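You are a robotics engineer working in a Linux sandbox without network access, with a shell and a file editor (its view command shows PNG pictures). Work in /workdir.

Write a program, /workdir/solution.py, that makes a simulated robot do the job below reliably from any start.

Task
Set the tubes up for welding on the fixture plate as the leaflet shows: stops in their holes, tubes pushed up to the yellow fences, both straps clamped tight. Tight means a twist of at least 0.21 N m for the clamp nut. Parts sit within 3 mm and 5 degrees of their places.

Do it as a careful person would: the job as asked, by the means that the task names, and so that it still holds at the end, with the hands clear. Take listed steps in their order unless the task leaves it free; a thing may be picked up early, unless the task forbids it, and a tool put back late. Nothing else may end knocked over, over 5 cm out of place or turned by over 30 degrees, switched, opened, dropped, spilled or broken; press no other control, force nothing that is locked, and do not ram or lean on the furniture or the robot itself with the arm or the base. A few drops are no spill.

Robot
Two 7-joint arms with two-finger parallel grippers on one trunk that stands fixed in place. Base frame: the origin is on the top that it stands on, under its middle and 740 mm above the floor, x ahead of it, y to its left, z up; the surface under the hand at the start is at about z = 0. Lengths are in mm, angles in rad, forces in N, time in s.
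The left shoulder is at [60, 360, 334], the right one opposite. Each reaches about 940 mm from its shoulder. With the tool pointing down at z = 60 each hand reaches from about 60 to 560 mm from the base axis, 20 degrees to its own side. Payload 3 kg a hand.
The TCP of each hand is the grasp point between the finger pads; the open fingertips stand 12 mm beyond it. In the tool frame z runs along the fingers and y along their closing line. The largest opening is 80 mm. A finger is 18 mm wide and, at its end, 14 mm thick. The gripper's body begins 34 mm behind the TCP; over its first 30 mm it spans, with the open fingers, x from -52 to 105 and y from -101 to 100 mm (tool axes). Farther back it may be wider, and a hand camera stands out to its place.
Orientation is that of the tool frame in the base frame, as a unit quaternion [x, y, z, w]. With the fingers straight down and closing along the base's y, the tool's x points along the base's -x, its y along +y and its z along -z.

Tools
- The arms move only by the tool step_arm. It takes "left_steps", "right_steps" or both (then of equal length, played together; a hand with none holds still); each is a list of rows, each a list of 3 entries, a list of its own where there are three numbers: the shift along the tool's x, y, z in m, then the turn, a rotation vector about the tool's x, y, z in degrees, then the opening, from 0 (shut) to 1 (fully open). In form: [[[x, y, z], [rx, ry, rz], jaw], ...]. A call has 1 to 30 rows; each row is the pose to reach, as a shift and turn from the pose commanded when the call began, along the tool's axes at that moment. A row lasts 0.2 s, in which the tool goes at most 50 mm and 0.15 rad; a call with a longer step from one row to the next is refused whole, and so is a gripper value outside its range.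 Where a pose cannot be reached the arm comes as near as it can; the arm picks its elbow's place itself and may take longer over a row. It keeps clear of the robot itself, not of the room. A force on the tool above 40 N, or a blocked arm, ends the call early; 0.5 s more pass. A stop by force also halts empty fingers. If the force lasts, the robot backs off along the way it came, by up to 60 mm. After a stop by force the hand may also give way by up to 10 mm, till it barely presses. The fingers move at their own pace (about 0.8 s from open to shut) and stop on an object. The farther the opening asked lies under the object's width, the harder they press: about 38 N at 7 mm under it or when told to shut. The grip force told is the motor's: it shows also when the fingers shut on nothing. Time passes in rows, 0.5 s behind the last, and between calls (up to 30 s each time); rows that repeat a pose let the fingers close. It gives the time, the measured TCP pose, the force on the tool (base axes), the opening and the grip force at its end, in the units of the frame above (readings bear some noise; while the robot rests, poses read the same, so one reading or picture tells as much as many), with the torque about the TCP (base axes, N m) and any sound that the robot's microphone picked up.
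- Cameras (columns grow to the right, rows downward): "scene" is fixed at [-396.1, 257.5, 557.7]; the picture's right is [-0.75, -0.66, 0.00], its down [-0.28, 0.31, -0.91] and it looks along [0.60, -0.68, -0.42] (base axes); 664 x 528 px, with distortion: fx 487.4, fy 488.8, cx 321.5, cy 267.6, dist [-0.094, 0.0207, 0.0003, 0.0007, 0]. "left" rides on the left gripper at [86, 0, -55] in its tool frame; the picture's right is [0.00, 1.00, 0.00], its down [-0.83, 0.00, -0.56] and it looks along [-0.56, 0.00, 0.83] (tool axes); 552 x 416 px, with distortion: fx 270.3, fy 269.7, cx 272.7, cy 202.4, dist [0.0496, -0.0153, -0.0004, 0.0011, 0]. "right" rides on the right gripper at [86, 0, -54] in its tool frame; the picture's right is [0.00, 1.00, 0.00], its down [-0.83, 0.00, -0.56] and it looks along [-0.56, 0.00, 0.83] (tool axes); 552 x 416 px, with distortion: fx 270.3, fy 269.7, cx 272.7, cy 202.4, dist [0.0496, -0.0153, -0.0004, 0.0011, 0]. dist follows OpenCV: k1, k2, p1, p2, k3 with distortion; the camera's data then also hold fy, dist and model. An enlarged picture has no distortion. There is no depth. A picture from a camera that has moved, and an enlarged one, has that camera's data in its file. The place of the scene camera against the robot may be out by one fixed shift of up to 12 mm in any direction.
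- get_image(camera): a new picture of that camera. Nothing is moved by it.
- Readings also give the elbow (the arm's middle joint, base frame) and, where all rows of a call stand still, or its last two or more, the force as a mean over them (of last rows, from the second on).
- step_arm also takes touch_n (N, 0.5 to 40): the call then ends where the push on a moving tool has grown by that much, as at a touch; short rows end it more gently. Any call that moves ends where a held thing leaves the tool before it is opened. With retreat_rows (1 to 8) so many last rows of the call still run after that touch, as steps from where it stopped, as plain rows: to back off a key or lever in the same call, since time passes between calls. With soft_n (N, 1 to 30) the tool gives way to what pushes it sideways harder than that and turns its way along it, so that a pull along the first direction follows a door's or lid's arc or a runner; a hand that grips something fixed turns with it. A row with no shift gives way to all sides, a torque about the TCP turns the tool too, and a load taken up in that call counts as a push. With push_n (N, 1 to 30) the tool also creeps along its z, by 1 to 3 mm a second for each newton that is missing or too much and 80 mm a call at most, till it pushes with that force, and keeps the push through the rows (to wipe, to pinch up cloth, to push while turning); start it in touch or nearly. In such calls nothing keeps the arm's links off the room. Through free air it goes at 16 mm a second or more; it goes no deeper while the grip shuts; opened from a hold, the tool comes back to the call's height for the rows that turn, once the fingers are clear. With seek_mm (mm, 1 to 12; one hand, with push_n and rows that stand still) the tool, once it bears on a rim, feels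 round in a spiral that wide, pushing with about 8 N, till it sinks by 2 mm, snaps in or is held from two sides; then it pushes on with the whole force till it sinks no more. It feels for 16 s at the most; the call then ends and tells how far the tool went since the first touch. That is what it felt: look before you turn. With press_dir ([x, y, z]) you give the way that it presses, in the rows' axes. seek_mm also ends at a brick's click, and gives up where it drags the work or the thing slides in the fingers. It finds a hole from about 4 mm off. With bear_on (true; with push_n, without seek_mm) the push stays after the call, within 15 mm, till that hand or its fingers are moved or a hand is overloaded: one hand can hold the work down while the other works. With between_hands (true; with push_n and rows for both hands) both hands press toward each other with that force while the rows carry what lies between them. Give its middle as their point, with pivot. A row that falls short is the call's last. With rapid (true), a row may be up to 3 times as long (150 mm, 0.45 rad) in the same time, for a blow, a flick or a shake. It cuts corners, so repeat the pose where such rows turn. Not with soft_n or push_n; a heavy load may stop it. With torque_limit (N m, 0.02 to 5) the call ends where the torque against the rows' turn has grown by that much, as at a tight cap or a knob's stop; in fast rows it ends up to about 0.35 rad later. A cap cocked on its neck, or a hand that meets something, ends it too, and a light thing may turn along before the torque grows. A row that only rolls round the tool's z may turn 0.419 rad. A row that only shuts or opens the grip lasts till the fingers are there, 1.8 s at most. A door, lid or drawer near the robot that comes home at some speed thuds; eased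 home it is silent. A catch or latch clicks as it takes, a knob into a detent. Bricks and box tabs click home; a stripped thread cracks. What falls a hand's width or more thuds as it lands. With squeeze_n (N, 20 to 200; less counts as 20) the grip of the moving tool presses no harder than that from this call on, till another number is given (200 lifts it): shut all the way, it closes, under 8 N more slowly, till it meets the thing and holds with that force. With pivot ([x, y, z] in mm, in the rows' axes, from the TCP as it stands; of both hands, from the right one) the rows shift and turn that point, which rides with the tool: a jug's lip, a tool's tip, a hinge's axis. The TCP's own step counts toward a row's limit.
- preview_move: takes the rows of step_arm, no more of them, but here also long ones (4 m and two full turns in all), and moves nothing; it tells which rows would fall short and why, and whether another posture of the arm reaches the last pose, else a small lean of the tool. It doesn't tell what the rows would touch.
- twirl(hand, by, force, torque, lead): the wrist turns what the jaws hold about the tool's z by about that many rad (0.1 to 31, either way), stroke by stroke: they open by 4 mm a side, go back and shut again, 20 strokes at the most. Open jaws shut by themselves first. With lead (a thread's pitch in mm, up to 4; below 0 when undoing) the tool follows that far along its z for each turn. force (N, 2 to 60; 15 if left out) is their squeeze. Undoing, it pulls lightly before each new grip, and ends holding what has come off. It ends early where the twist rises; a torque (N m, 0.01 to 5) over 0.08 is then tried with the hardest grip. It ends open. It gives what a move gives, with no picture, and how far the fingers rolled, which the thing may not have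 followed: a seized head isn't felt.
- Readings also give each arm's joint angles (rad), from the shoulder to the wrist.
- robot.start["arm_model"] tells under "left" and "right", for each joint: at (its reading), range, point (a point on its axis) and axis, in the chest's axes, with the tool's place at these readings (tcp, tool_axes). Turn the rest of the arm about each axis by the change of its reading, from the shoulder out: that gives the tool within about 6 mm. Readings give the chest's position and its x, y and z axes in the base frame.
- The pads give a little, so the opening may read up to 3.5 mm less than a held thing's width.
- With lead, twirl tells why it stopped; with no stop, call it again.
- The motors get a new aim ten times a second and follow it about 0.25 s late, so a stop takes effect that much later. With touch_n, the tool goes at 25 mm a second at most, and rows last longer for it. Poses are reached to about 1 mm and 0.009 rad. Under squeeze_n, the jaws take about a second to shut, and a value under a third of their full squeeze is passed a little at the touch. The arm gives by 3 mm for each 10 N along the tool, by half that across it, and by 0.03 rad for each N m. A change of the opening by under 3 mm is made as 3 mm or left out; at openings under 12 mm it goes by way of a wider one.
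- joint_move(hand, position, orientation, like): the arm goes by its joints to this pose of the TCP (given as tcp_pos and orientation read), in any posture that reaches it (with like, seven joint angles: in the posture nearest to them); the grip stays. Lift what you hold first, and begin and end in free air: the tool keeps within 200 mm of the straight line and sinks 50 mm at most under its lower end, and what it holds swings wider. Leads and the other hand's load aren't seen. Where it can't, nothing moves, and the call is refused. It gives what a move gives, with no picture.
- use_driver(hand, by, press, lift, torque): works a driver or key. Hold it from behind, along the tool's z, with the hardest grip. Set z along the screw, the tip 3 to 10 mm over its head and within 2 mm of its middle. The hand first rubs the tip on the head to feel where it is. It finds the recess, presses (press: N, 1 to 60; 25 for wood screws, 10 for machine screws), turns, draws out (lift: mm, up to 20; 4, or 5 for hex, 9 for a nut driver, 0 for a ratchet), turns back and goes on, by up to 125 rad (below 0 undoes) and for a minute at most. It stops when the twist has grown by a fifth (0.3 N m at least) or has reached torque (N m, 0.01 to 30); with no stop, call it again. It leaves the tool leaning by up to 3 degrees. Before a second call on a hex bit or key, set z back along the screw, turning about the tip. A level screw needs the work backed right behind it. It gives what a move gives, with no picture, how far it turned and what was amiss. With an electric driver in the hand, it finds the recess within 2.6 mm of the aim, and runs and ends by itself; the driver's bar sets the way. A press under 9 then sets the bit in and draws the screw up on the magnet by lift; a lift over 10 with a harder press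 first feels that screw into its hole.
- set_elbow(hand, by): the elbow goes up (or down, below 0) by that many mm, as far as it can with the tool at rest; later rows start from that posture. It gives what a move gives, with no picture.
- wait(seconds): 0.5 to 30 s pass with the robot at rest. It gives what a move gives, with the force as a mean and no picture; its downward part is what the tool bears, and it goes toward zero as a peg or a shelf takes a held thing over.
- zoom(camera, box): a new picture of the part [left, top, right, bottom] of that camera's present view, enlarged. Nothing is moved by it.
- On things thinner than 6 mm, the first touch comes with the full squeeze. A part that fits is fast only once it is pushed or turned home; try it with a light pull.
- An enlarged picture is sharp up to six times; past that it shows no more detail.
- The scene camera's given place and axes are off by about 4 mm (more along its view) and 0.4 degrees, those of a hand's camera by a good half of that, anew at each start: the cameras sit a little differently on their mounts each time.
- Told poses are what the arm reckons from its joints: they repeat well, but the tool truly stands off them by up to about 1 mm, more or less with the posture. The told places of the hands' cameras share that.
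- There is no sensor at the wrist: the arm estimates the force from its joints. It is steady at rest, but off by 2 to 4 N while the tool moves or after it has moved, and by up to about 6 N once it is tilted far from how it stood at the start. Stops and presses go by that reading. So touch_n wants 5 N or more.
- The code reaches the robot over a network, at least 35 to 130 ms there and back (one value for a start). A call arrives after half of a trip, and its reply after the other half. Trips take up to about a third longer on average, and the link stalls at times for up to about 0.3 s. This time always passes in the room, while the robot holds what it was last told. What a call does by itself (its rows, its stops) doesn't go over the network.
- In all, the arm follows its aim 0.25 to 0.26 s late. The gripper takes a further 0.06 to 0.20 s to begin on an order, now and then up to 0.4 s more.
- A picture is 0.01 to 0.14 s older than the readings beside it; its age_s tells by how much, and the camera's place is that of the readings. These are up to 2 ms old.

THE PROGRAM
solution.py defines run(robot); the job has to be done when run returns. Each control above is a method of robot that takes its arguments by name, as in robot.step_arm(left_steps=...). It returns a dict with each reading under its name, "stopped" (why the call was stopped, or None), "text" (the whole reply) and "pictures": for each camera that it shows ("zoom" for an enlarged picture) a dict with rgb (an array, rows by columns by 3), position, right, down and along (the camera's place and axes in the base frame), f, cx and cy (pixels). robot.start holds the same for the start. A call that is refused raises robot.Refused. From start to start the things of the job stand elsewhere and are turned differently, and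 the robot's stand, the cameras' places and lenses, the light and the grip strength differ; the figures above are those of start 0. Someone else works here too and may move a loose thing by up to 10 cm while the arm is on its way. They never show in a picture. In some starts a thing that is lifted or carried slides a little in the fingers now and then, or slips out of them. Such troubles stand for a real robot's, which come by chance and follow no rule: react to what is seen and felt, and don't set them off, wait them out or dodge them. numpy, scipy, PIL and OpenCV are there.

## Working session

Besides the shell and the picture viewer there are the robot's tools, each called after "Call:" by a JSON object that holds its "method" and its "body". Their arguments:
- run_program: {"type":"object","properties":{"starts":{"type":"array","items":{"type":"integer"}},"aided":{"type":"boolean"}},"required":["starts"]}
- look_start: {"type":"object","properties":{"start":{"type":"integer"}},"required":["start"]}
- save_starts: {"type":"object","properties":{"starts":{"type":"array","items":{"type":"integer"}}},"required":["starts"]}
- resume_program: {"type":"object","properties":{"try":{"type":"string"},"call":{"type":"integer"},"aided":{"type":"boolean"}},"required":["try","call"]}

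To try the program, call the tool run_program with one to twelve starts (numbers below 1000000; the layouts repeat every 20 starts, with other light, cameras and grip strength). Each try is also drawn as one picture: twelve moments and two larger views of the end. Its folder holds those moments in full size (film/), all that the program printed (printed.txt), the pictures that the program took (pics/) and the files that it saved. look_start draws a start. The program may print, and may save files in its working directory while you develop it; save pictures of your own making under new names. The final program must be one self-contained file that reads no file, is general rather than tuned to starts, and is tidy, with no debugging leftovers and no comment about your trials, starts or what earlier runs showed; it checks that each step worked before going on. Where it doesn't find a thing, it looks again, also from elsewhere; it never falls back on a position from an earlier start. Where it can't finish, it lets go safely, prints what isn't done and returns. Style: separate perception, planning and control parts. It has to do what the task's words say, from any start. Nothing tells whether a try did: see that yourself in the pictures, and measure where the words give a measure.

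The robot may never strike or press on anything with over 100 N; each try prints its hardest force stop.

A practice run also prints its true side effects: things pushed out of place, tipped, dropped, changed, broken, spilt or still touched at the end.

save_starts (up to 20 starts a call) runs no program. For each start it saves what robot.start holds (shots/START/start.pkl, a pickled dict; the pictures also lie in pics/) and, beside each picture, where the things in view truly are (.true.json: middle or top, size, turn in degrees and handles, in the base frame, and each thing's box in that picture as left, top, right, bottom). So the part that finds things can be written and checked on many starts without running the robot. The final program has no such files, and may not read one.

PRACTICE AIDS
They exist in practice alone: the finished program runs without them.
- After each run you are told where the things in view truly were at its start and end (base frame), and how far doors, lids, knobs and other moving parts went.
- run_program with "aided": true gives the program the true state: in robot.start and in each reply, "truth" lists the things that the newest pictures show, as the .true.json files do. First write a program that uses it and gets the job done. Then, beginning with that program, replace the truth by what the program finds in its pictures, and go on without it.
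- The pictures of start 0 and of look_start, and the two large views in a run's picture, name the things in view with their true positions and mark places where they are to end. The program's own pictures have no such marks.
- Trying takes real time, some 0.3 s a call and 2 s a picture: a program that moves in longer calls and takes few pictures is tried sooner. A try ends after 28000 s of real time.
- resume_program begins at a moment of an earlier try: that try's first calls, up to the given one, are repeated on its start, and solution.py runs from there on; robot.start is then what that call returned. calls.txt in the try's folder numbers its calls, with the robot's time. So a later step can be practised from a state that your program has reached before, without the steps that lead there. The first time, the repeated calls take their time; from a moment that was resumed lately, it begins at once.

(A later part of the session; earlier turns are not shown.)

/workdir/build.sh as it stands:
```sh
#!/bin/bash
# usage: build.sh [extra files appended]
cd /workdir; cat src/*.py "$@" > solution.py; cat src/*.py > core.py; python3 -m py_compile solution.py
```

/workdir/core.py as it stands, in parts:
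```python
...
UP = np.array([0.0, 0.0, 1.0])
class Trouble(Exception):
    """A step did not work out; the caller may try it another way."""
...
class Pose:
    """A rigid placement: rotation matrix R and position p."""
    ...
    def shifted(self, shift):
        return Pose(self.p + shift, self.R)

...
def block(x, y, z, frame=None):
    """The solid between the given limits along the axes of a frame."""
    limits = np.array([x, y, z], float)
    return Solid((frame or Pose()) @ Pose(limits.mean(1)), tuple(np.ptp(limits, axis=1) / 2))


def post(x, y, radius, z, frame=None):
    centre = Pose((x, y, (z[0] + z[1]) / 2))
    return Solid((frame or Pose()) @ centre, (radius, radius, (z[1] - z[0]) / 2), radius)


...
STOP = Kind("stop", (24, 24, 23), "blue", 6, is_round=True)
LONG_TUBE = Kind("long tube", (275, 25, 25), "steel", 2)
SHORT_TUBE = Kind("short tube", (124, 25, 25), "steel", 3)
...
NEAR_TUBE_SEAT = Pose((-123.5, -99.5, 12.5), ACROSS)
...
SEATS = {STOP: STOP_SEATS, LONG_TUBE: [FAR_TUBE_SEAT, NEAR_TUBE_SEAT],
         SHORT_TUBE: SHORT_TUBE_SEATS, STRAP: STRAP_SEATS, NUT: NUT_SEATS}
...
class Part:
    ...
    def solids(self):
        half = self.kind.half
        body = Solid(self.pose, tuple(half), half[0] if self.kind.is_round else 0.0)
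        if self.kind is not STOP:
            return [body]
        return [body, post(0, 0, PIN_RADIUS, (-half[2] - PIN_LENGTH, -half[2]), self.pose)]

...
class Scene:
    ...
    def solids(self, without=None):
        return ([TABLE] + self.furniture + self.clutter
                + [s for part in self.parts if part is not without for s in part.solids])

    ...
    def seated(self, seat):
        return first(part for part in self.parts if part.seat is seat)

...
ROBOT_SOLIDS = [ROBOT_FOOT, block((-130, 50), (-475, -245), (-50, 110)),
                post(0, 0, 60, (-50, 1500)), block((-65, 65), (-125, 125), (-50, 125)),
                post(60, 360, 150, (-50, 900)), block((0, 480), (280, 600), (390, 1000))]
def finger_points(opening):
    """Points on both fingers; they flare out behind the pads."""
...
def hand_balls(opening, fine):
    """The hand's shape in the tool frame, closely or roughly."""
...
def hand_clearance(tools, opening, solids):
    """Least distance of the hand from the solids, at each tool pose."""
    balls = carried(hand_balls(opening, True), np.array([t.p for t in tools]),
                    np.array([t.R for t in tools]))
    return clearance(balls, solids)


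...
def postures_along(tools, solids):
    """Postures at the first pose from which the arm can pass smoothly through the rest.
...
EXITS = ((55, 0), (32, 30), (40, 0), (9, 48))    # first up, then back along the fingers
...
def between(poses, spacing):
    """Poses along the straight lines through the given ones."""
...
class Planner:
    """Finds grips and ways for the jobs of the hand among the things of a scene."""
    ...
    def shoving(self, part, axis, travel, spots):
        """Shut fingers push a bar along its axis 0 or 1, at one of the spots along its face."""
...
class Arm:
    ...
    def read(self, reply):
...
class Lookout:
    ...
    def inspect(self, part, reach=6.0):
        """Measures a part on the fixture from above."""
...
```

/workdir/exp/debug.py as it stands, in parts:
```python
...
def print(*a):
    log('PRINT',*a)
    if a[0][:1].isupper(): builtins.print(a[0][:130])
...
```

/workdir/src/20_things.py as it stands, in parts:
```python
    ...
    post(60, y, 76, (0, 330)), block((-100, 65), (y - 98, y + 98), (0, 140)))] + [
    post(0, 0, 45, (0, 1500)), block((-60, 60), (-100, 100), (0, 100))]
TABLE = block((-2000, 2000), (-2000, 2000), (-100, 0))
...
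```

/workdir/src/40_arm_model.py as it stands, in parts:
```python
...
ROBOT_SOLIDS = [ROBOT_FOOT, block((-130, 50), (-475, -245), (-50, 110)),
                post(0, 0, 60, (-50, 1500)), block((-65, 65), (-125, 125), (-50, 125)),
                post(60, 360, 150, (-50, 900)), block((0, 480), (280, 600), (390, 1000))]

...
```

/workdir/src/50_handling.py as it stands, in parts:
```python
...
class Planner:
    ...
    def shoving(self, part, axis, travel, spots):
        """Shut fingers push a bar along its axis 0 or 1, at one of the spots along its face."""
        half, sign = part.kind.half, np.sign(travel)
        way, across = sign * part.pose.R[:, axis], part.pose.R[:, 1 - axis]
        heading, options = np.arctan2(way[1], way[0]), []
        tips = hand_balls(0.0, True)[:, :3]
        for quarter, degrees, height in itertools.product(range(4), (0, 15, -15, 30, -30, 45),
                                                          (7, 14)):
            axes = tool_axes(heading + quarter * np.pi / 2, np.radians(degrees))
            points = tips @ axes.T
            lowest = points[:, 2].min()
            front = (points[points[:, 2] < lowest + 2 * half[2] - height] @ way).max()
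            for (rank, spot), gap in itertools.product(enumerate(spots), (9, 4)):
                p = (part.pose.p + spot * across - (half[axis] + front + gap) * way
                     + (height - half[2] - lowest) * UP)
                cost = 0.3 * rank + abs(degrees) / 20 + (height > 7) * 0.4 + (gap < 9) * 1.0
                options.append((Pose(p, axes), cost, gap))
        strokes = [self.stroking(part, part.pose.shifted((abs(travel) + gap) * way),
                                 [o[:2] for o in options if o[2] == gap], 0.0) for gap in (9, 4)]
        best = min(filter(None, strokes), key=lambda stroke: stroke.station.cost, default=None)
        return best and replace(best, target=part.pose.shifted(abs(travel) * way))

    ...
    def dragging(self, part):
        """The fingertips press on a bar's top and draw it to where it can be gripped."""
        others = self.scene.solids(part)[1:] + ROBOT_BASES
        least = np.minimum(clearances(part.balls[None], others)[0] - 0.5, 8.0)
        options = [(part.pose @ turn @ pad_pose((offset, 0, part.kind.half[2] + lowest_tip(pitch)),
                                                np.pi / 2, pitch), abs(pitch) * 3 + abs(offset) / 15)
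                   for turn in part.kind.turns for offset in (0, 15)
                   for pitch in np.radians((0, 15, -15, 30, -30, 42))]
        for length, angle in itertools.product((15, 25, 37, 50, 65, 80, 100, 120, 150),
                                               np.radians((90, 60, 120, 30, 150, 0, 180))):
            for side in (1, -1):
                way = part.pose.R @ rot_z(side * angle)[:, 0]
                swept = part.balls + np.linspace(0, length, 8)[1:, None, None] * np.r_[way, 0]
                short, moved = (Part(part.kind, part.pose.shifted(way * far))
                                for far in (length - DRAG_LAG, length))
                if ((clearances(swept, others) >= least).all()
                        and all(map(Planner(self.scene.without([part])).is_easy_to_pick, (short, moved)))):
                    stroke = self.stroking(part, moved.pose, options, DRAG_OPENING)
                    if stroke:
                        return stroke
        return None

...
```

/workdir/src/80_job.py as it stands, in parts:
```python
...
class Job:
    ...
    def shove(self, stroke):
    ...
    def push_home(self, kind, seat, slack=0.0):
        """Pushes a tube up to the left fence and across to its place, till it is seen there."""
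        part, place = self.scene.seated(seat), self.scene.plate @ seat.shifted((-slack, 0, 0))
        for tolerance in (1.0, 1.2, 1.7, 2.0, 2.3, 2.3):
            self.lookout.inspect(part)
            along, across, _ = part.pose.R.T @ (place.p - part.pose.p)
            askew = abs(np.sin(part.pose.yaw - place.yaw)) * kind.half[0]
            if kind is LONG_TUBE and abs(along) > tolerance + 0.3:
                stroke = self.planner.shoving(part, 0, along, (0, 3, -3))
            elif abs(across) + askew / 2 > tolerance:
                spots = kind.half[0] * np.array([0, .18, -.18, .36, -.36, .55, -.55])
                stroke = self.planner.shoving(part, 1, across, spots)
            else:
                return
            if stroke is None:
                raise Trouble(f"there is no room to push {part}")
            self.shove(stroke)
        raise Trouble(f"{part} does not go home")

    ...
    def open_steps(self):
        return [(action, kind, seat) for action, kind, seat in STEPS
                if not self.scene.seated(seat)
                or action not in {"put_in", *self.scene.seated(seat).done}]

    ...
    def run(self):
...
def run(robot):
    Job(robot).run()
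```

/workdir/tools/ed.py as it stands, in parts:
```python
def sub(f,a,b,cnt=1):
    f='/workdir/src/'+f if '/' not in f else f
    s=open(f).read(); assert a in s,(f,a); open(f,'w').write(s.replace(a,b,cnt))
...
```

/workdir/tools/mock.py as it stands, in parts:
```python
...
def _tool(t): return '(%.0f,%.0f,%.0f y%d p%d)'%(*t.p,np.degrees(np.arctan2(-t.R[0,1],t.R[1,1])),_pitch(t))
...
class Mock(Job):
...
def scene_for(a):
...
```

```bash
cd /workdir; cat src/35_survey.py
```

```text
# ======================================================================================
# Perception: the plate, the bench and the parts on it
# ======================================================================================

HOLE_RADIUS = 8.0
BLOCK_HOLES = np.array([(x, y, 0.0) for x in (-25, 25) for y in (-50, 0, 50)])
CELL = 2.0
MAP_X, MAP_Y = np.arange(-100, 900, CELL), np.arange(-1200, 400, CELL)
TALLEST = 280.0          # that a thing on the bench is taken to be
WORK_WIDTH = 500.0       # of the job's share of the bench, left of the plate
WALL_GAP = 4.0           # behind the bench's edge
ON_A_LEVEL = (20, 20, 1e-3, 1e-4, 1e-4, 0.3)


def dark_spots(view):
    """Where the picture has holes, at the level of the plate."""
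    grey = view.rgb.mean(2)
    dark = (grey < 0.6 * cv2.medianBlur(grey.astype(np.uint8), 31)) & (view.open > 0)
    _, _, stats, centres = cv2.connectedComponentsWithStats(dark.astype(np.uint8))
    places = on_level(view.camera, view.rays(centres), PLATE_HEIGHT)
    width, height, area = (stats[:, 2:] * view.pixel_size(places)[:, None] ** np.array([1, 1, 2])).T
    return places[(area > 80) & (area < 480) & (np.maximum(width, height) < 30)]


def match_holes(spots, pattern, least):
    """The pose at which most holes of a pattern lie on spots, or None."""
    best, most = None, least - 1
    apart = np.linalg.norm(spots[:, None] - spots[None], axis=-1)
    for i, j in zip(*np.nonzero(np.abs(apart - HOLE_PITCH) < 4)):
        turn = rot_z(np.arctan2(*(spots[j] - spots[i])[1::-1]))
        turned = pattern @ turn.T
        holes = spots[i] - turned[:, None] + turned[None]
        gaps = np.linalg.norm(holes[:, :, None] - spots, axis=-1)
        counts = (gaps.min(2) < 8).sum(1)
        if counts.max() > most:
            most, gaps = counts.max(), gaps[counts.argmax()]
            near = gaps.min(1) < 8
            best = rigid_fit(pattern[near], spots[gaps.argmin(1)[near]])
    return best


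def rigid_fit(model, measured):
    """The level pose that brings model points closest to measured ones."""
    a, b = model - model.mean(0), measured - measured.mean(0)
    turn = rot_z(np.arctan2(np.cross(a, b)[:, 2].sum(), (a * b)[:, :2].sum()))
    return Pose(measured.mean(0) - turn @ model.mean(0), turn)


def find_plate(views):
    for view in views:
        plate = match_holes(dark_spots(view), HOLES, 19)
        if plate is not None:
            return plate
    return None


def find_block(views, plate):
    for view in views:
        spots = dark_spots(view)
        middle = match_holes(spots[fixture_solids(plate)[0].distance(spots) > 15], BLOCK_HOLES, 6)
        if middle is not None:
            return block_solid(Pose(middle.p * (1, 1, 0), middle.R))
    return None


def measure_holes(view, plate, solids, reach):
    """The plate's holes that the view shows clearly: their places on it and in the room."""
    known, measured = [], []
    for hole in HOLES:
        frame = plate @ Pose(hole)
        if not view.sees(frame(circle(8) * (HOLE_RADIUS + 2) + UP), solids).all():
            continue
        for search in (reach, reach / 2, 1.0):
            edges = bore_edges(frame, view.eye, HOLE_RADIUS, 24)
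            gaps, found = find_edges(view, edges, None, search)
            radial = unit(edges.points - frame.p)
            rows = np.c_[edges.across[:, :2], (edges.across * radial).sum(1)]
            answer = np.linalg.lstsq(rows[found], gaps[found], rcond=None)[0]
            frame = frame.shifted((*answer[:2], 0))
        scatter = np.std(rows @ answer - gaps) / view.pixel_size(frame.p)
        if found.sum() > 21 and abs(answer[2]) < 1.5 and scatter < 0.45:
            known.append(hole)
            measured.append(frame.p)
    return np.reshape(known, (-1, 3)), np.reshape(measured, (-1, 3))


def calibrate(views, plate):
    """Fits the camera's mount and the plate's pose to the holes seen from several sides."""

    def placed(x):
        return plate.shifted(x[6:9]) @ Pose(R=rot_z(x[9]))

    def errors(x):
        out = [x[:3] / 2.5, x[3:6] / 0.005, x[8:9] / 0.5]
        for view, known, rays in sights:
            gaps = on_level(view.told.nudged(x[:6]), rays, placed(x).p[2]) - placed(x)(known)
            gaps = gaps[:, :2] / (0.15 + view.eye[2] / 1500)
            out += [gaps.mean(0), (gaps - gaps.mean(0)).ravel()]
        return np.concatenate(out)

    x = np.zeros(10)
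    for reach in (5.0, 5.0, 3.0):
        sights = []
        for view in views:
            known, measured = measure_holes(view, placed(x), fixture_solids(placed(x)), reach)
            if len(known) >= 4:
                sights.append((view, known, view.rays(view.project(measured))))
        if len(sights) < 3:
            raise Trouble("the plate's holes are not seen clearly")
        x = least_squares(errors, x, x_scale=[1, 1, 1, .005, .005, .005, 1, 1, 1, .005]).x
        for view in views:
            view.camera = view.told.nudged(x[:6])
    return x[:6], placed(x)


def map_points(z):
    return np.stack(np.broadcast_arrays(MAP_X[:, None], MAP_Y[None], float(z)), -1)


def disc(diameter):
    return cv2.getStructuringElement(cv2.MORPH_ELLIPSE, (int(diameter) | 1,) * 2)


def bare_wood(view):
    """Where the picture shows wood, without the specks that the leaflet's prints give."""
    return cv2.morphologyEx(view.colours["wood"], cv2.MORPH_OPEN, disc(7)) * view.open


def wood_map(views):
    """Where any view shows the bench top, and where any view reaches."""
    points = map_points(0)
    return np.max([view.sample(points, bare_wood(view), view.open) for view in views], 0) > 0.5


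def off_the_plate(view, plate):
    """Where the picture has steel that is brighter than the plate."""
    grey = view.rgb.mean(2)
    level, free = view.sample(plate(HOLES + (0, 25, 0))[None], grey, view.open)
    level = np.percentile(level[free > 0.99], 40) if (free > 0.99).any() else 255.0
    return view.colours["steel"] * ramp(grey / (level + 1), 1.2, 1.5)


def colour_map(views, masks, layers, z):
    """How far the views agree that the level z has a colour; one half where none tells."""
    points, total, weight = map_points(z), 0.5e-4, 1e-4
    for view, mask, layer in zip(views, masks, layers):
        value, free = view.sample(points, layer, mask)
        share = free * (0.1 + unit(view.eye - points)[..., 2] ** 4)
        total, weight = total + share * value, weight + share
    return (total / weight).astype(np.float32)


def footprint(solids, z, margin):
    """The map of where the solids come within the margin at the level z."""
    points, covered = map_points(z), np.zeros((len(MAP_X), len(MAP_Y)), bool)
    for solid in solids:
        low, high = solid.bounds()
        near = np.ix_((MAP_X > low[0] - margin) & (MAP_X < high[0] + margin),
                      (MAP_Y > low[1] - margin) & (MAP_Y < high[1] + margin))
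        covered[near] |= solid.distance(points[near]) < margin
    return covered


def blobs(mask, thinnest):
    """The patches of a map that are at least that thick, each as its points."""
    count, labels = cv2.connectedComponents(
        cv2.morphologyEx(mask.astype(np.uint8), cv2.MORPH_OPEN, disc(thinnest / CELL)))
    points = map_points(0)
    return [points[labels == k] for k in range(1, count)]


def find_bench(views):
    """The limits in x and y of the bench top that has been seen."""
    top = np.vstack([b for b in blobs(wood_map(views)[0], 14) if len(b) > 2500])
    limits = np.array([np.sort(top[:, k])[[60, -60]] for k in (0, 1)])
    for axis, side, outward in ((0, 1, 1), (1, 0, -1)):
        line = np.zeros((200, 3))
        line[:, axis], line[:, 1 - axis] = limits[axis, side], np.linspace(*limits[1 - axis], 200)
        limits[axis, side] += outward * wood_edge(views, line, outward * np.eye(3)[axis])
    return limits


def wood_edge(views, line, outward):
    """How far outward of a line the wood ends; nothing where no view shows its end."""
    steps, ends = np.arange(-12, 12, 0.5) + 0.25, []
    for view in views:
        wood, free = view.sample(line[:, None] + steps[:, None] * outward,
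                                 view.colours["wood"], view.open)
        clean = (free.min(1) > 0.99) & (wood[:, :8].min(1) > 0.9) & (wood[:, -8:].max(1) < 0.1)
        clean &= unit(view.eye - line)[:, 2] > 0.8
        ends += list(wood[clean].sum(1) / 2 - 12)
    return np.median(ends) if len(ends) > 10 else -WALL_GAP


def wall_solids(bench):
    back, right = bench[0][1] + WALL_GAP, bench[1][0] - WALL_GAP
    return [block((-2000, 2000), (right - 500, right), (0, 2000)),
            block((back, back + 500), (-2000, 2000), (0, 2000))]


def on_bench(bench, margin):
    (near, back), (right, left) = bench
    return np.outer((MAP_X > near + margin) & (MAP_X < back - margin),
                    (MAP_Y > right + margin) & (MAP_Y < left - margin))


def find_leaflets(views, bench, known):
    """Leaflets hide wide patches of the bench, with a straight front edge of bright paper."""
    wood, reached = wood_map(views)
    hidden = reached & ~wood & on_bench(bench, 6) & ~footprint(known, 5, 8)
    solids = []
    for patch in blobs(hidden, 70):
        ys = np.unique(patch[:, 1])
        front = np.array([patch[patch[:, 1] == y, 0].min() for y in ys]) - CELL / 2
        straight = np.abs(front - np.median(front)) < 25
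        for tolerance in (8, 3, 3):
            if straight.sum() >= 25:
                line = np.polyfit(ys[straight], front[straight], 1)
                straight = np.abs(np.polyval(line, ys) - front) < tolerance
        if straight.sum() >= 25:
            foot = Pose((line[1], 0, 0), rot_z(-np.arctan(line[0])))
            local = foot.inverse()(patch)
            across = local[local[:, 0] < 50, 1]
            foot, width = foot @ Pose((0, (across.min() + across.max()) / 2, 0)), np.ptp(across) + 4
            if looks_like_paper(views, foot, width):
                solids += leaflet_solids(foot, width)
    return solids


def looks_like_paper(views, foot, width):
    sheet = foot @ Pose(R=rot_y(LEAFLET_LEAN))
    points = sheet(box_surface((0, 0), (-width / 2, width / 2), (5, 100), 8))[None]
    bright = []
    for view in views:
        rgb, neutral, free = view.sample(points, view.rgb, view.colours["steel"], view.open)
        level = np.median(view.rgb[view.colours["wood"] > 0.9])
        bright += list(((rgb.mean(-1) > level) & (neutral > 0.5))[free > 0.99])
    return len(bright) > 0 and np.mean(bright) > 0.3


def find_clutter(views, bench, known):
    """Boxes round whatever else stands on the bench, as high as its outlines allow."""
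    solids, woods = [], [bare_wood(view) for view in views]

    def filled(points):
        strange, wood = np.moveaxis([view.sample(points, layer, wood) for view, layer, wood
                                     in zip(views, unexplained, woods)], 1, 0) > 0.5
        return (strange.sum(0) >= 2) & ~wood.any(0)

    for z in (10, 40, 115):
        unexplained = [(1 - v.colours["wood"]) * v.clear_of(known + solids) for v in views]
        free = on_bench(bench, 6) & ~footprint(known, 3, 10)
        for patch in blobs(filled(map_points(z)) & free, 16):
            centre, size, degrees = cv2.minAreaRect(patch[:, :2].astype(np.float32))
            top = z + 4
            while top < TALLEST and filled(patch[None, ::3][:, :30000] + top * UP).mean() > 0.8:
                top += 4
            solids.append(Solid(Pose((*centre, top / 2), rot_z(np.radians(degrees))),
                                (size[0] / 2 + 5, size[1] / 2 + 5, top / 2)))
    return solids


def rounded(values, radius):
    kernel = disc(2 * radius / CELL).astype(np.float32)
    return cv2.filter2D(values, -1, kernel / kernel.sum())


def likeness(values, kind):
    """For each cell, how well a part of the kind would explain the map there, and its yaw."""
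    length, width = kind.size[:2]
    if kind.is_round:
        inside, around = rounded(values, width / 2 - 2), rounded(values, width / 2 + 10)
        return 1.2 * inside - 0.5 * around, np.zeros(values.shape)
    best, yaws = np.zeros(values.shape, np.float32), np.zeros(values.shape)
    reach = int(length / 2 + 16) // int(CELL)
    grid = CELL * np.stack(np.mgrid[-reach:reach + 1, -reach:reach + 1], -1)
    for yaw in np.arange(0, np.pi, 12 / length):
        along, across = np.moveaxis(np.abs(grid @ rot_z(yaw)[:2, :2]) - kind.half[:2], -1, 0)
        zones = [(along < -2) & (across < -2), (along < 0) & (abs(across - 6) < 3),
                 (across < -2) & (abs(along - 7) < 4)]
        kernel = sum(weight * zone / zone.sum() for weight, zone in zip((1, -0.5, -0.5), zones))
        score = cv2.filter2D(values, -1, kernel.astype(np.float32))
        yaws[score > best], best = yaw, np.maximum(score, best)
    return best, yaws


def guesses(values, kind, floor):
    """Poses at which the map suggests a part, the likeliest first."""
    score, yaws = likeness(values, kind)
    peaks = np.argwhere((score > 0.6) & (score >= cv2.dilate(score, disc(9))))
    return [Pose((MAP_X[i], MAP_Y[j], floor + resting_height(kind)), rot_z(yaws[i, j]))
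            for i, j in sorted(peaks, key=lambda cell: -score[tuple(cell)])[:40]]


def overlap(a, b):
    """Whether two parts would take up the same room."""
    return any(solid.distance(other.pose(np.outer(np.linspace(-0.8, 0.8, 25), (x, 0, 0)))).min()
               < 0.3 * z for one, other in ((a, b), (b, a)) for solid in one.solids
               for x, _, z in [other.kind.half])


def best_views(part, views, solids):
    return sorted(views, key=lambda view: -unit(view.eye - part.pose.p)[2]
                  - 2 * view.sees(part.pose.p[None] + 30 * UP, solids)[0])[:3]


def settle(part, views, solids, reach=6.0):
    """Fits a part that rests on a level; a loose stop may stand or lie."""
    near = best_views(part, views, solids)
    fits = [fit_part(part, near, solids, ON_A_LEVEL, reach)]
    if part.kind is STOP and part.seat is None and fits[0].match < 0.85:
        floor = part.pose.p[2] - (resting_height(STOP) if part.is_upright else STOP.half[0])
        x, y, _ = fits[0].part.pose.p
        poses = [Pose((x, y, floor + resting_height(STOP)))] + [
            Pose((x, y, floor + STOP.half[0]), lying_axes(heading))
            for heading in np.arange(8) * np.pi / 4]
        fits += [fit_part(Part(STOP, pose), near, solids, ON_A_LEVEL, 8.0) for pose in poses]
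    return max(fits, key=lambda fit: fit.match + 0.08 * fit.part.is_upright)


def suggested_parts(views, scene, fixed, found):
    """Parts that the colours suggest on the bench and on the plate, beside those found."""
    plate_top = footprint(fixture_solids(scene.plate)[:1], 10, 0.1)
    for on_plate in (False, True):
        floor = scene.floor + on_plate * PLATE_HEIGHT
        masks = [view.clear_of(fixed, floor) for view in views]
        for kind in KINDS:
            layers = [off_the_plate(view, scene.plate) if on_plate and kind.colour == "steel"
                      else view.colours[kind.colour] for view in views]
            values = colour_map(views, masks, layers, floor + (20 if kind is STOP else kind.size[2] - 1))
            values *= on_bench(scene.bench, -2) & (MAP_Y < scene.plate.p[1] + WORK_WIDTH)
            if not on_plate or kind.is_round:
                values *= plate_top == on_plate
            values *= ~footprint(fixed + [s for p in found for s in p.solids], floor + 8, 1)
            for pose in guesses(values, kind, floor):
                if not on_plate or fixture_solids(scene.plate)[0].distance(pose.p) < 25:
                    yield Part(kind, pose)


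def find_parts(views, scene):
    """The loose parts that the views show, at their last known places or elsewhere."""
    found, seated = [], [part for part in scene.parts if part.seat is not None]
    fixed = scene.furniture + ROBOT_BASES + [s for part in seated for s in part.solids]
    for part in itertools.chain(scene.loose(), suggested_parts(views, scene, fixed, found)):
        if not any(overlap(part, other) for other in found + seated):
            fit = settle(part, views, fixed + [s for other in found for s in other.solids])
            if fit.match > 0.65 and fit.seen > 0.4:
                found.append(fit.part)
    return found


def plate_shift(view, scene):
    """By how much the plate's holes lie off their known places, as this posture has it."""
    known, measured = measure_holes(view, scene.plate, scene.solids(), 2.0)
    return np.median(measured - scene.plate(known), 0) if len(known) >= 2 else np.zeros(3)


def fit_held(part, views):
    """Fits a part between the jaws: it can slide along the pads and turn about their line.

    One picture tells its distance poorly, so unless it has clearly slid, the part is taken
    to sit as it was gripped, or a little lower.
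    """
    closing = views[0].tool.R[:, 1]
    across = unit(np.cross(closing, UP))
    axes = np.c_[across, closing, np.cross(across, closing)]
    firm, slid = (fit_part(part, views, [], freedom, 6.0, axes) for freedom in
                  ((0.6, 0.5, 1.2, 0.008, 0.01, 0.008), (4, 0.5, 4, 0.008, 0.1, 0.008)))
    gap = firm.part.pose.twist_to(slid.part.pose)
    has_slid = np.linalg.norm(gap[:3]) > 4 or np.linalg.norm(gap[3:]) > 0.04
    return slid if has_slid or slid.match > firm.match + 0.2 else firm


def find_bare_bench(views, scene):
    """Points on a grid round which the bench top, or a loose part that lay on it, was seen."""
    lain_on = footprint([s for part in scene.loose() for s in part.solids], 8, 10)
    top = (wood_map(views)[0] | lain_on) & (MAP_Y < scene.plate.p[1] + WORK_WIDTH - 150)
    top = cv2.erode(top.astype(np.uint8), disc(60 / CELL)) > 0
    return map_points(0)[::12, ::12][top[::12, ::12]]
```

```bash
cd /workdir; export OMP_NUM_THREADS=1 OPENBLAS_NUM_THREADS=1; cat /tmp/cl.py; cat /tmp/ls.py; cat tools/ed.py; cat tools/dv.py; cat tools/lg.sh; cat exp/truth.py; ls data2 data2/16
```

```text
import sys,json; sys.path.insert(0,'/workdir/tools')
from tp import *
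S=eval(sys.argv[1]); ims=[]
def add(v):
    u=v.project(np.array([[0,0,50.]]))[0]
    if not(60<u[0]<v.rgb.shape[1]-60 and 60<u[1]<v.rgb.shape[0]-50): return
    k=v.pixel_size(np.array([0,0,50.]))*1.25; im=cv2.resize((255*(v.rgb[:,:,::-1].clip(0,255)/255)**.6).astype(np.uint8),None,fx=k,fy=k,interpolation=cv2.INTER_CUBIC)
    for s in S:
        h=np.array(s.half); L=[]
        if s.rounding: L=[circle(60)*h[0]+z*UP for z in (-h[2],h[2])]
        else:
            for kx in range(3):
                for a,b in itertools.product((1,-1),(1,-1)):
                    P=np.zeros((40,3)); P[:,kx]=np.linspace(-1,1,40); P[:,(kx+1)%3]=a; P[:,(kx+2)%3]=b; L.append(P*h)
        for q in (v.project(s.pose(np.vstack(L)))+.5)*k: cv2.circle(im,(int(q[0]),int(q[1])),0,(0,255,255),-1)
    im=cv2.copyMakeBorder(im,200,200,200,200,0); c=(u*k).astype(int)+200; ims.append(im[c[1]-160:c[1]+160,c[0]-190:c[0]+190])
for s in (16,0,3,5,8,11,13):
    p=pickle.load(open(f'shots/{s}/start.pkl','rb'))['pictures']['scene']; View.beside_fingers=lambda s,o:np.ones(s.rgb.shape[:2],np.float32)
    add(View(p,Pose(),80,np.zeros(2),np.zeros(6)))
ims=ims[:4]
for d in sorted(glob.glob('data2/*')):
    for v in load_views(sorted(glob.glob(d+'/s*.pkl'))):
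        if len(ims)<6: add(v)
ims+=[ims[0]*0]*(-len(ims)%3)
cv2.imwrite('v/t.png',np.vstack([np.hstack(ims[i:i+3]) for i in range(0,len(ims),3)]))
import sys; sys.path.insert(0,'/workdir/tools')
from mock import *
for a in sys.argv[1:]:
    sc=scene_for(a); print(a,'plate',sc.plate.p,'wall',sc.bench[1][0],[(p.kind.name[:5],*p.pose.p[:2].round().astype(int).tolist(),int(np.degrees(p.pose.yaw)),'' if p.is_upright else 'L%d'%np.degrees(np.arctan2(p.pose.R[1,2],p.pose.R[0,2]))) for p in sc.parts])
def sub(f,a,b,cnt=1):
    f='/workdir/src/'+f if '/' not in f else f
    s=open(f).read(); assert a in s,(f,a); open(f,'w').write(s.replace(a,b,cnt))
def cut(f,a,b,new=''):
    f='/workdir/src/'+f if '/' not in f else f
    s=open(f).read(); i=s.index(a); j=s.index(b,i) if b else len(s); open(f,'w').write(s[:i]+new+s[j:])
import sys; sys.path.insert(0,'/workdir/tools')
from tp import *
KN={k.name:k for k in KINDS}
def getv(run,n):
    d=pickle.load(open(glob.glob(f'/workdir/runs/{run}*')[0]+'/v%03d.pkl'%n,'rb'))
    v=View(d,Pose(d['tool_p'],d['tool_R']),d['opening'],d['wood'],d['mount']); v.d=d
    v.parts=[Part(KN[k],Pose(p,R),s or None) for k,p,R,s in d['parts']]
    v.plate=d['plate'] and Pose(*d['plate'])
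    v.held=d['held'] and Part(KN[d['held'][0]],v.tool@Pose(*d['held'][1:]))
    return v
def big(v,parts,k=2):
    im=cv2.resize(v.rgb[:,:,::-1].clip(0,255).astype(np.uint8),None,fx=k,fy=k,interpolation=cv2.INTER_CUBIC)
    m=cv2.resize(v.open,None,fx=k,fy=k); im[(m>0.2)&(m<0.8)]=(255,0,255)
    for p,c in parts:
        for u in (v.project(part_edges(p,v.eye).points)+0.5)*k-0.5: cv2.circle(im,(int(u[0]+.5),int(u[1]+.5)),1,c,-1)
    return im
if __name__=='__main__':
    ims=[]
    for n in sys.argv[2:]:
        v=getv(sys.argv[1],int(n)); ims.append(cv2.resize(big(v,[(p,(0,255,0)) for p in v.parts]+([(v.held,(0,255,255))] if v.held else []),k=1 if len(sys.argv)>4 else 2),(552,416) if len(sys.argv)>4 else (828,624),interpolation=cv2.INTER_AREA))
    w=3 if len(ims)>4 else 2
    ims+=[ims[0]*0]*(-len(ims)%w)
    cv2.imwrite('/workdir/v/t.png',np.vstack([np.hstack(ims[i:i+w]) for i in range(0,len(ims),w)]))
#!/bin/bash
# lg.sh RUN FROM TO : log lines between two times
awk -v a=${2:-0} -v b=${3:-99999} '$1>=a && $1<=b' /workdir/runs/$1*/log.txt | grep -v "  shift\|swing True" | cut -c1-${4:-170}
KIND_OF={'round stop':STOP,'long tube':LONG_TUBE,'short tube':SHORT_TUBE,'clamp strap':STRAP,'clamp nut':NUT}
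def true_part(t):
    k=KIND_OF[t['name']]; c=np.array(t['centre'],float); a=np.radians(t['yaw'])
    if k is STOP:
        if t['tilt']>45:
            R=lying_axes(a+(-np.pi/2 if abs(t['yaw'])<45 else np.pi/2)); return Part(k,Pose(c+5.75*R[:,2],R))
        return Part(k,Pose(c*[1,1,0]+[0,0,23]))
    if k is STRAP: a+=np.pi/2
    if c[2]<15: c[2]=k.half[2]
    return Part(k,Pose(c,rot_z(a)))
def true_scene(things):
    sb=[t for t in things if t['name']=='stop block'][0]['centre']
    plate=Pose((sb[0]+105,sb[1]+400,20)); wall=sb[1]-135; back=sb[0]+490
    sc=Scene(plate)
    sc.furniture=fixture_solids(plate)+[block_solid(Pose((sb[0],sb[1],0))),block((-500,1500),(wall-500,wall),(0,2000)),block((back,1500),(-2000,2000),(0,2000))]
    for t in things:
        c=np.array(t['centre'],float)*[1,1,0]
        if 'leaflet' in t['name']: sc.furniture+=leaflet_solids(Pose(c,rot_z(np.radians(t['yaw']+90)))@Pose((-96.5,0,0)))
        elif t['name'] in KIND_OF: sc.parts.append(true_part(t))
        elif t['name']!='stop block':
            s=np.array(t['size'])/2; sc.clutter.append(block((-s[0],s[0]),(-s[1],s[1]),(0,t['foot_top_z'][1]),Pose(c,rot_z(np.radians(t['yaw'])))))
    sc.bench=((-50,back),(wall,600))
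    return sc
data2:
21
24
26
28
3
30
33
35
36
38
39ls: cannot access 'data2/16': No such file or directory
```

```bash
cd /workdir; export OMP_NUM_THREADS=1 OPENBLAS_NUM_THREADS=1; python /tmp/cl.py "[post(0,0,55,(0,62)),post(0,0,24,(0,400)),block((-130,80),(-30,30),(70,110))]"
```

```text
(no output)
```

View /workdir/v/t.png

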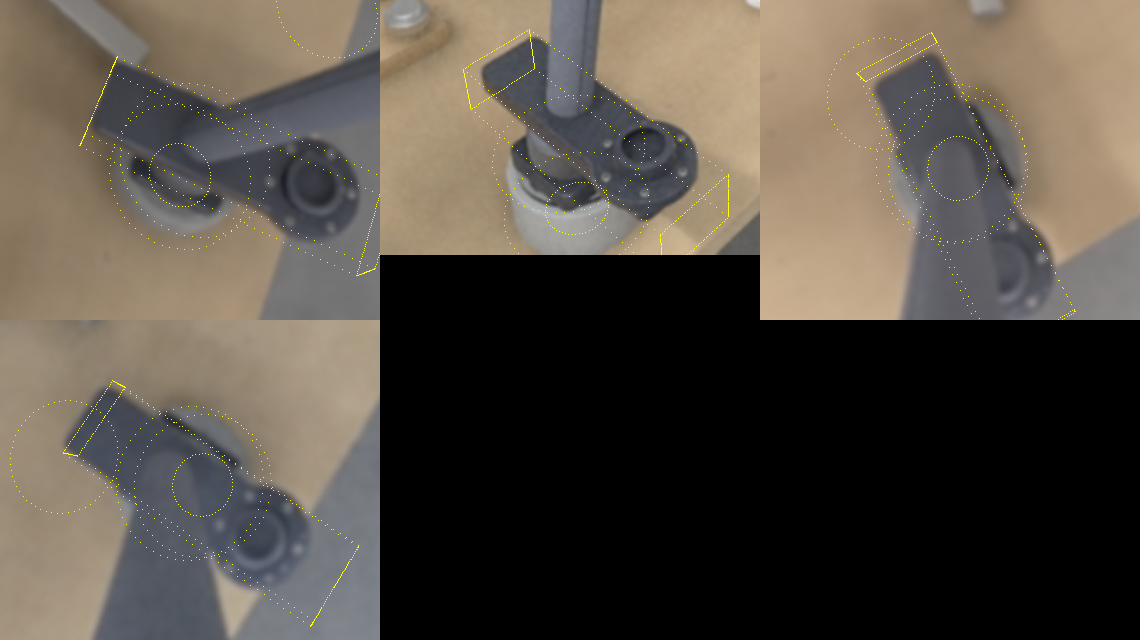

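```bash
cd /workdir; export OMP_NUM_THREADS=1 OPENBLAS_NUM_THREADS=1; python - <<'E'
exec(open('tools/ed.py').read())
sub('20_things.py',"    post(0, 0, 45, (0, 1500)), block((-60, 60), (-100, 100), (0, 100))]","    post(0, 0, 30, (0, 1500)), post(0, 0, 56, (0, 75)), block((-130, 80), (-40, 40), (70, 110))]")
sub('40_arm_model.py',"""                post(0, 0, 60, (-50, 1500)), block((-65, 65), (-125, 125), (-50, 125)),
""","""                post(0, 0, 50, (-50, 1500)), post(0, 0, 62, (-50, 80)),
                block((-135, 88), (-48, 48), (60, 120)),
""")
E
./build.sh exp/debug.py; (timeout 200 python tools/mock.py -v 16 > /tmp/m16.txt &) ; timeout 200 python tools/mock.py -v 18 | cut -c1-170; sleep 2; tail -12 /tmp/m16.txt | cut -c1-170
```

```text
pick the stop at (369, -656) cost 2.3 0.2 0.7 (360,-654,32 y165 p53) -> (165,-256,40 y90 p53) 40.0 40.0 22s
pick the stop at (296, -595) cost 0.6 0.1 0.4 (295,-595,29 y0 p-15) -> (165,-466,37 y105 p-15) 40.0 40.0 24s
pick the stop at (411, -512) cost 0.0 0.1 0.2 (411,-512,29 y29 p0) -> (265,-315,38 y29 p0) 40.0 40.0 25s
pick the stop at (400, -557) cost 0.0 0.1 0.3 (400,-557,29 y0 p0) -> (265,-365,38 y45 p0) 40.0 40.0 25s
pick the stop at (90, -656) cost 0.0 0.5 0.1 (90,-656,29 y-30 p0) -> (265,-465,38 y29 p0) 40.0 40.0 26s
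pick the stop at (345, -587) cost 4.0 2.4 0.3 (345,-581,18 y179 p0) -> (63,-627,18 y-45 p-15) 40.5 50.5 28s
pick the stop at (68, -624) cost 2.3 1.3 0.0 (75,-617,19 y44 p54) -> (263,-522,41 y74 p-36) 40.0 40.0 29s
pick the long tube at (294, -54) cost 0.0 0.2 2.2 (294,-54,20 y0 p0) -> (320,-374,40 y90 p0) 41.0 31.0 30s
pick the long tube at (374, 4) cost 0.4 0.3 3.2 (362,4,20 y1 p0) -> (220,-486,40 y90 p0) 41.0 35.0 35s
pick the short tube at (237, -153) cost 3.4 0.3 3.0 (259,-144,29 y-157 p0) -> (241,-240,54 y0 p0) 41.0 41.0 80s
pick the short tube at (423, -328) cost 5.2 1.1 0.1 (411,-362,29 y71 p0) -> (301,-340,49 y180 p0) 31.0 41.0 82s
pick the short tube at (353, -679) cost 1.4 0.2 1.9 (329,-679,20 y-1 p0) -> (241,-490,40 y0 p0) 41.0 41.0 85s
Looking again: there is no room to push the long tube at (190, -364).
Looking again: there is no room to push the long tube at (190, -364).
Looking again: there is no room to push the long tube at (190, -364).
The job is not finished: stuck.
Not done: push home (long tube), check (long tube), put in (strap), put in (strap), check (strap), put in (nut), tighten (nut), put in (nut), tighten (nut), check (nut).
18 FAIL 192s aside:stop; drag:short 37; Looking again: there is no room to push the long tube at (190, -364).; The job is not finished: stuck.
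pick the long tube at (347, 46) cost 0.0 0.3 2.2 (347,46,20 y-179 p0) -> (370,-274,40 y90 p0) 41.0 31.0 13s
pick the long tube at (300, 104) cost 0.0 0.4 0.3 (300,104,20 y-177 p0) -> (262,-274,40 y90 p0) 41.0 41.0 16s
pick the short tube at (466, -88) cost 3.4 0.3 3.0 (469,-112,29 y97 p0) -> (291,-140,54 y0 p0) 41.0 41.0 26s
pick the short tube at (115, -78) cost 5.9 0.6 0.0 (93,-71,32 y-17 p30) -> (292,-240,52 y0 p30) 41.0 41.0 30s
pick the strap at (414, -569) cost 0.0 2.6 0.3 (414,-569,14 y1 p0) -> (308,24,14 y0 p0) 28.0 38.0 38s
pick the short tube at (453, -576) cost 1.4 0.3 1.9 (477,-576,20 y180 p0) -> (291,-390,40 y0 p0) 41.0 41.0 43s
pick the strap at (419, -511) cost 0.0 0.2 0.2 (419,-511,14 y-3 p0) -> (315,-165,59 y0 p0) 38.0 38.0 47s
pick the strap at (308, 24) cost 0.0 0.3 0.2 (308,24,14 y0 p0) -> (315,-315,59 y0 p0) 38.0 38.0 47s
pick the nut at (473, -272) cost 0.0 0.2 0.3 (473,-272,14 y-20 p0) -> (315,-165,79 y0 p0) 46.0 46.0 48s
pick the nut at (496, -422) cost 0.0 0.3 0.8 (496,-422,14 y-22 p0) -> (315,-315,79 y-60 p0) 46.0 46.0 50s
The tubes are set up and both straps are clamped.
16 OK 52s aside:strap; drag:short 37
```

```bash
cd /workdir; export OMP_NUM_THREADS=1 OPENBLAS_NUM_THREADS=1; cat > /tmp/d18.py <<'E'
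import sys; sys.path.insert(0,'/workdir/tools')
from mock import *
from mock import _tool
sc=scene_for('18'); sc.parts=[]
for k in (STOP,LONG_TUBE,SHORT_TUBE):
    for s in SEATS[k]: sc.parts.append(Part(k,sc.plate@s,s))
part=sc.seated(NEAR_TUBE_SEAT); part.pose=part.pose.shifted((-1.8,0,0))
pl=Planner(sc); from collections import Counter
def stroking(part,target,options,opening):
    motion=target.p-part.pose.p; others=sc.solids(part); C=Counter()
    for start,cost in options:
        end=start.shifted(motion)
        for up,back in EXITS[:2]:
            lifted=[pose.shifted(up*UP)@Pose((0,0,-back)) for pose in (start,end)]
            way=[lifted[0],start.shifted(up*UP),start,end,end.shifted(up*UP),lifted[1]]
            path=between(way,7); room=hand_clearance(path,opening,others).min(); r2=hand_clearance(path,opening,ROBOT_SOLIDS).min()
            r3=hand_clearance([start.shifted(2*UP)],opening,part.solids)[0]
            if room>2 and r2>-8 and r3>0:
                j,f=postures_along(between(way,30),others+ROBOT_SOLIDS); print(_tool(start),up,'%.1f %.1f %.1f'%(room,r2,r3),len(j))
            break
pl.stroking=stroking
along,across,_=part.pose.R.T@((sc.plate@NEAR_TUBE_SEAT).p-part.pose.p)
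pl.shoving(part,1,across,137.5*np.array([0,.36,-.36,.55,-.55,.9,-.9]))
E
python /tmp/d18.py | head -60
```

```text
(154,-488,39 y90 p0) 55 2.2 2.2 9.0 0
(154,-488,46 y90 p0) 55 2.2 2.2 9.0 0
(154,-440,49 y-90 p45) 55 4.4 -6.0 8.5 0
(159,-488,39 y90 p0) 55 2.2 3.3 4.0 0
(159,-488,46 y90 p0) 55 2.2 3.3 4.0 0
(159,-440,49 y-90 p45) 55 4.4 -4.0 4.0 1
```

```bash
cd /workdir; export OMP_NUM_THREADS=1 OPENBLAS_NUM_THREADS=1; python - <<'E'
s=open('/tmp/d18.py').read()
s=s.replace("pl.stroking=stroking","""pl.stroking=stroking
import inspect,textwrap
src=textwrap.dedent(inspect.getsource(Planner.shoving)).replace('range(4), (0, 15, -15, 30, -30, 45)','np.arange(0,4,1/3), (0, 15, -15, 30, -30, 45,-45,55)')
exec(src,core.__dict__); Planner.shoving=core.shoving""").replace("print(_tool","len(j) and r2>=0 and print(_tool").replace("r2>-8","r2>=0")
open('/tmp/d18b.py','w').write(s)
E
timeout 300 python /tmp/d18b.py | head -40
```

```text
(249,-488,68 y29 p-45) 55 8.0 7.6 31.6 24
(207,-488,68 y59 p-45) 55 8.0 5.3 10.0 6
(109,-241,49 y59 p55) 55 7.2 1.9 9.2 24
(155,-488,61 y90 p-45) 55 8.6 23.4 8.6 20
(155,-488,68 y90 p-45) 55 13.6 23.4 12.8 20
(148,-241,49 y90 p55) 55 2.5 18.2 10.8 21
(95,-488,61 y119 p-45) 55 12.1 20.3 27.8 1
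(95,-488,68 y119 p-45) 55 18.8 20.3 34.8 2
(155,-241,61 y-90 p-45) 55 9.3 14.5 8.6 6
(155,-241,68 y-90 p-45) 55 14.3 14.5 12.8 8
(116,-488,42 y-60 p45) 55 6.7 9.2 8.7 27
(109,-488,49 y-60 p55) 55 7.2 24.4 9.2 40
(97,-488,42 y-30 p45) 55 8.7 6.3 8.6 6
(85,-488,49 y-30 p55) 55 9.2 2.7 11.5 27
(254,-488,68 y29 p-45) 55 8.0 10.1 28.7 24
(212,-488,68 y59 p-45) 55 8.0 7.8 10.0 4
(114,-241,49 y59 p55) 55 7.2 4.4 9.2 28
(160,-488,61 y90 p-45) 55 8.6 24.6 4.3 20
(160,-488,68 y90 p-45) 55 13.6 24.6 10.5 21
(153,-241,49 y90 p55) 55 2.5 20.7 7.2 21
(100,-488,61 y119 p-45) 55 12.1 21.9 27.8 3
(100,-488,68 y119 p-45) 55 18.8 21.9 34.8 3
(160,-241,61 y-90 p-45) 55 9.3 16.4 4.3 6
(160,-241,68 y-90 p-45) 55 14.2 16.4 10.5 8
(153,-440,49 y-90 p55) 55 3.6 1.2 4.1 18
(121,-488,42 y-60 p45) 55 6.7 11.5 8.7 27
(114,-488,49 y-60 p55) 55 7.2 26.4 9.2 39
(102,-488,42 y-30 p45) 55 8.7 7.4 5.9 6
(84,-488,42 y-30 p55) 55 3.6 1.4 7.3 30
(90,-488,49 y-30 p55) 55 9.2 6.9 9.4 28
```

```bash
cd /workdir; export OMP_NUM_THREADS=1 OPENBLAS_NUM_THREADS=1; python - <<'E'
exec(open('tools/ed.py').read())
sub('50_handling.py',"""        tips = hand_balls(0.0, True)[:, :3]
        for quarter, degrees, height in itertools.product(range(4), (0, 15, -15, 30, -30, 45),
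                                                          (7, 14)):""","""        tips = finger_points(0.0)
        for quarter, degrees, height in itertools.product(range(4), (0, 15, -15, 30, -30, 45, 55),
                                                          (7, 14)):""")
sub('80_job.py',"""            if stroke is None:
                raise Trouble(f"there is no room to push {part}")
            self.shove(stroke)
""","""            if stroke:
                self.shove(stroke)
""")
E
./build.sh exp/debug.py; cat > /tmp/prof.py <<'E'
import sys,cProfile,pstats; sys.path.insert(0,'/workdir/tools')
import mock; from mock import *
mock.t0=time.time(); mock.J=J=Mock(scene_for(sys.argv[1])); cProfile.run('J.run()','/tmp/p.out'); print(J.notes, J.open_steps()[:1])
pstats.Stats('/tmp/p.out').sort_stats('cumtime').print_stats(28)
E
timeout 400 python /tmp/prof.py 18 | cut -c1-150 | grep -v "^$" | sed 's#/workdir/##'
```

```text
['stL p0>p-15 c7', 'aside:stop', 'stL p54>p-36 c4', 'drag:short 37', 'drag:strap 80'] []
Sun Jan  3 13:14:07 2027    /tmp/p.out
         13598792 function calls (13598765 primitive calls) in 134.135 seconds
   Ordered by: cumulative time
   List reduced from 307 to 28 due to restriction <28>
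   ncalls  tottime  percall  cumtime  percall filename:lineno(function)
        1    0.000    0.000  134.151  134.151 {built-in method builtins.exec}
        1    0.000    0.000  134.151  134.151 <string>:1(<module>)
        1    0.000    0.000  134.151  134.151 core.py:2405(run)
        1    0.001    0.001  134.150  134.150 core.py:2382(work)
    20279    0.052    0.000  114.682    0.006 core.py:1185(clearance)
    20381   22.915    0.001  114.622    0.006 core.py:1171(clearances)
    14577    0.150    0.000  109.796    0.008 core.py:1189(hand_clearance)
        4    0.002    0.000   77.302   19.326 core.py:2283(push_home)
       12    0.151    0.013   77.302    6.442 core.py:1582(stroking)
        5    0.024    0.005   76.929   15.386 core.py:1608(shoving)
   219629   74.361    0.000   74.361    0.000 core.py:111(distance)
       15    0.000    0.000   53.680    3.579 core.py:2266(put_in)
       15    0.000    0.000   53.126    3.542 core.py:2244(fetch)
     1352    0.205    0.000   49.671    0.037 core.py:1488(station)
       22    0.022    0.001   49.056    2.230 core.py:1535(transfer)
     1125    0.040    0.000   42.294    0.038 core.py:1523(picking)
        1    0.000    0.000   41.897   41.897 core.py:2301(push_back)
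  1881296   14.676    0.000   14.676    0.000 {method 'reduce' of 'numpy.ufunc' objects}
     1746    0.196    0.000   12.286    0.007 core.py:1215(postures_along)
     4601    0.101    0.000   10.126    0.002 core.py:1196(posture_room)
     1602    0.044    0.000    8.277    0.005 core.py:1455(ways_to)
      203    0.008    0.000    7.570    0.037 core.py:1528(placing)
   303183    0.247    0.000    6.297    0.000 {method 'min' of 'numpy.ndarray' objects}
1889/1886    0.001    0.000    5.829    0.003 core.py:33(first)
1889/1886    0.003    0.000    5.828    0.003 {built-in method builtins.next}
        3    0.000    0.000    5.824    1.941 core.py:1696(freeing)
    27794    0.029    0.000    4.900    0.000 {method 'max' of 'numpy.ndarray' objects}
```

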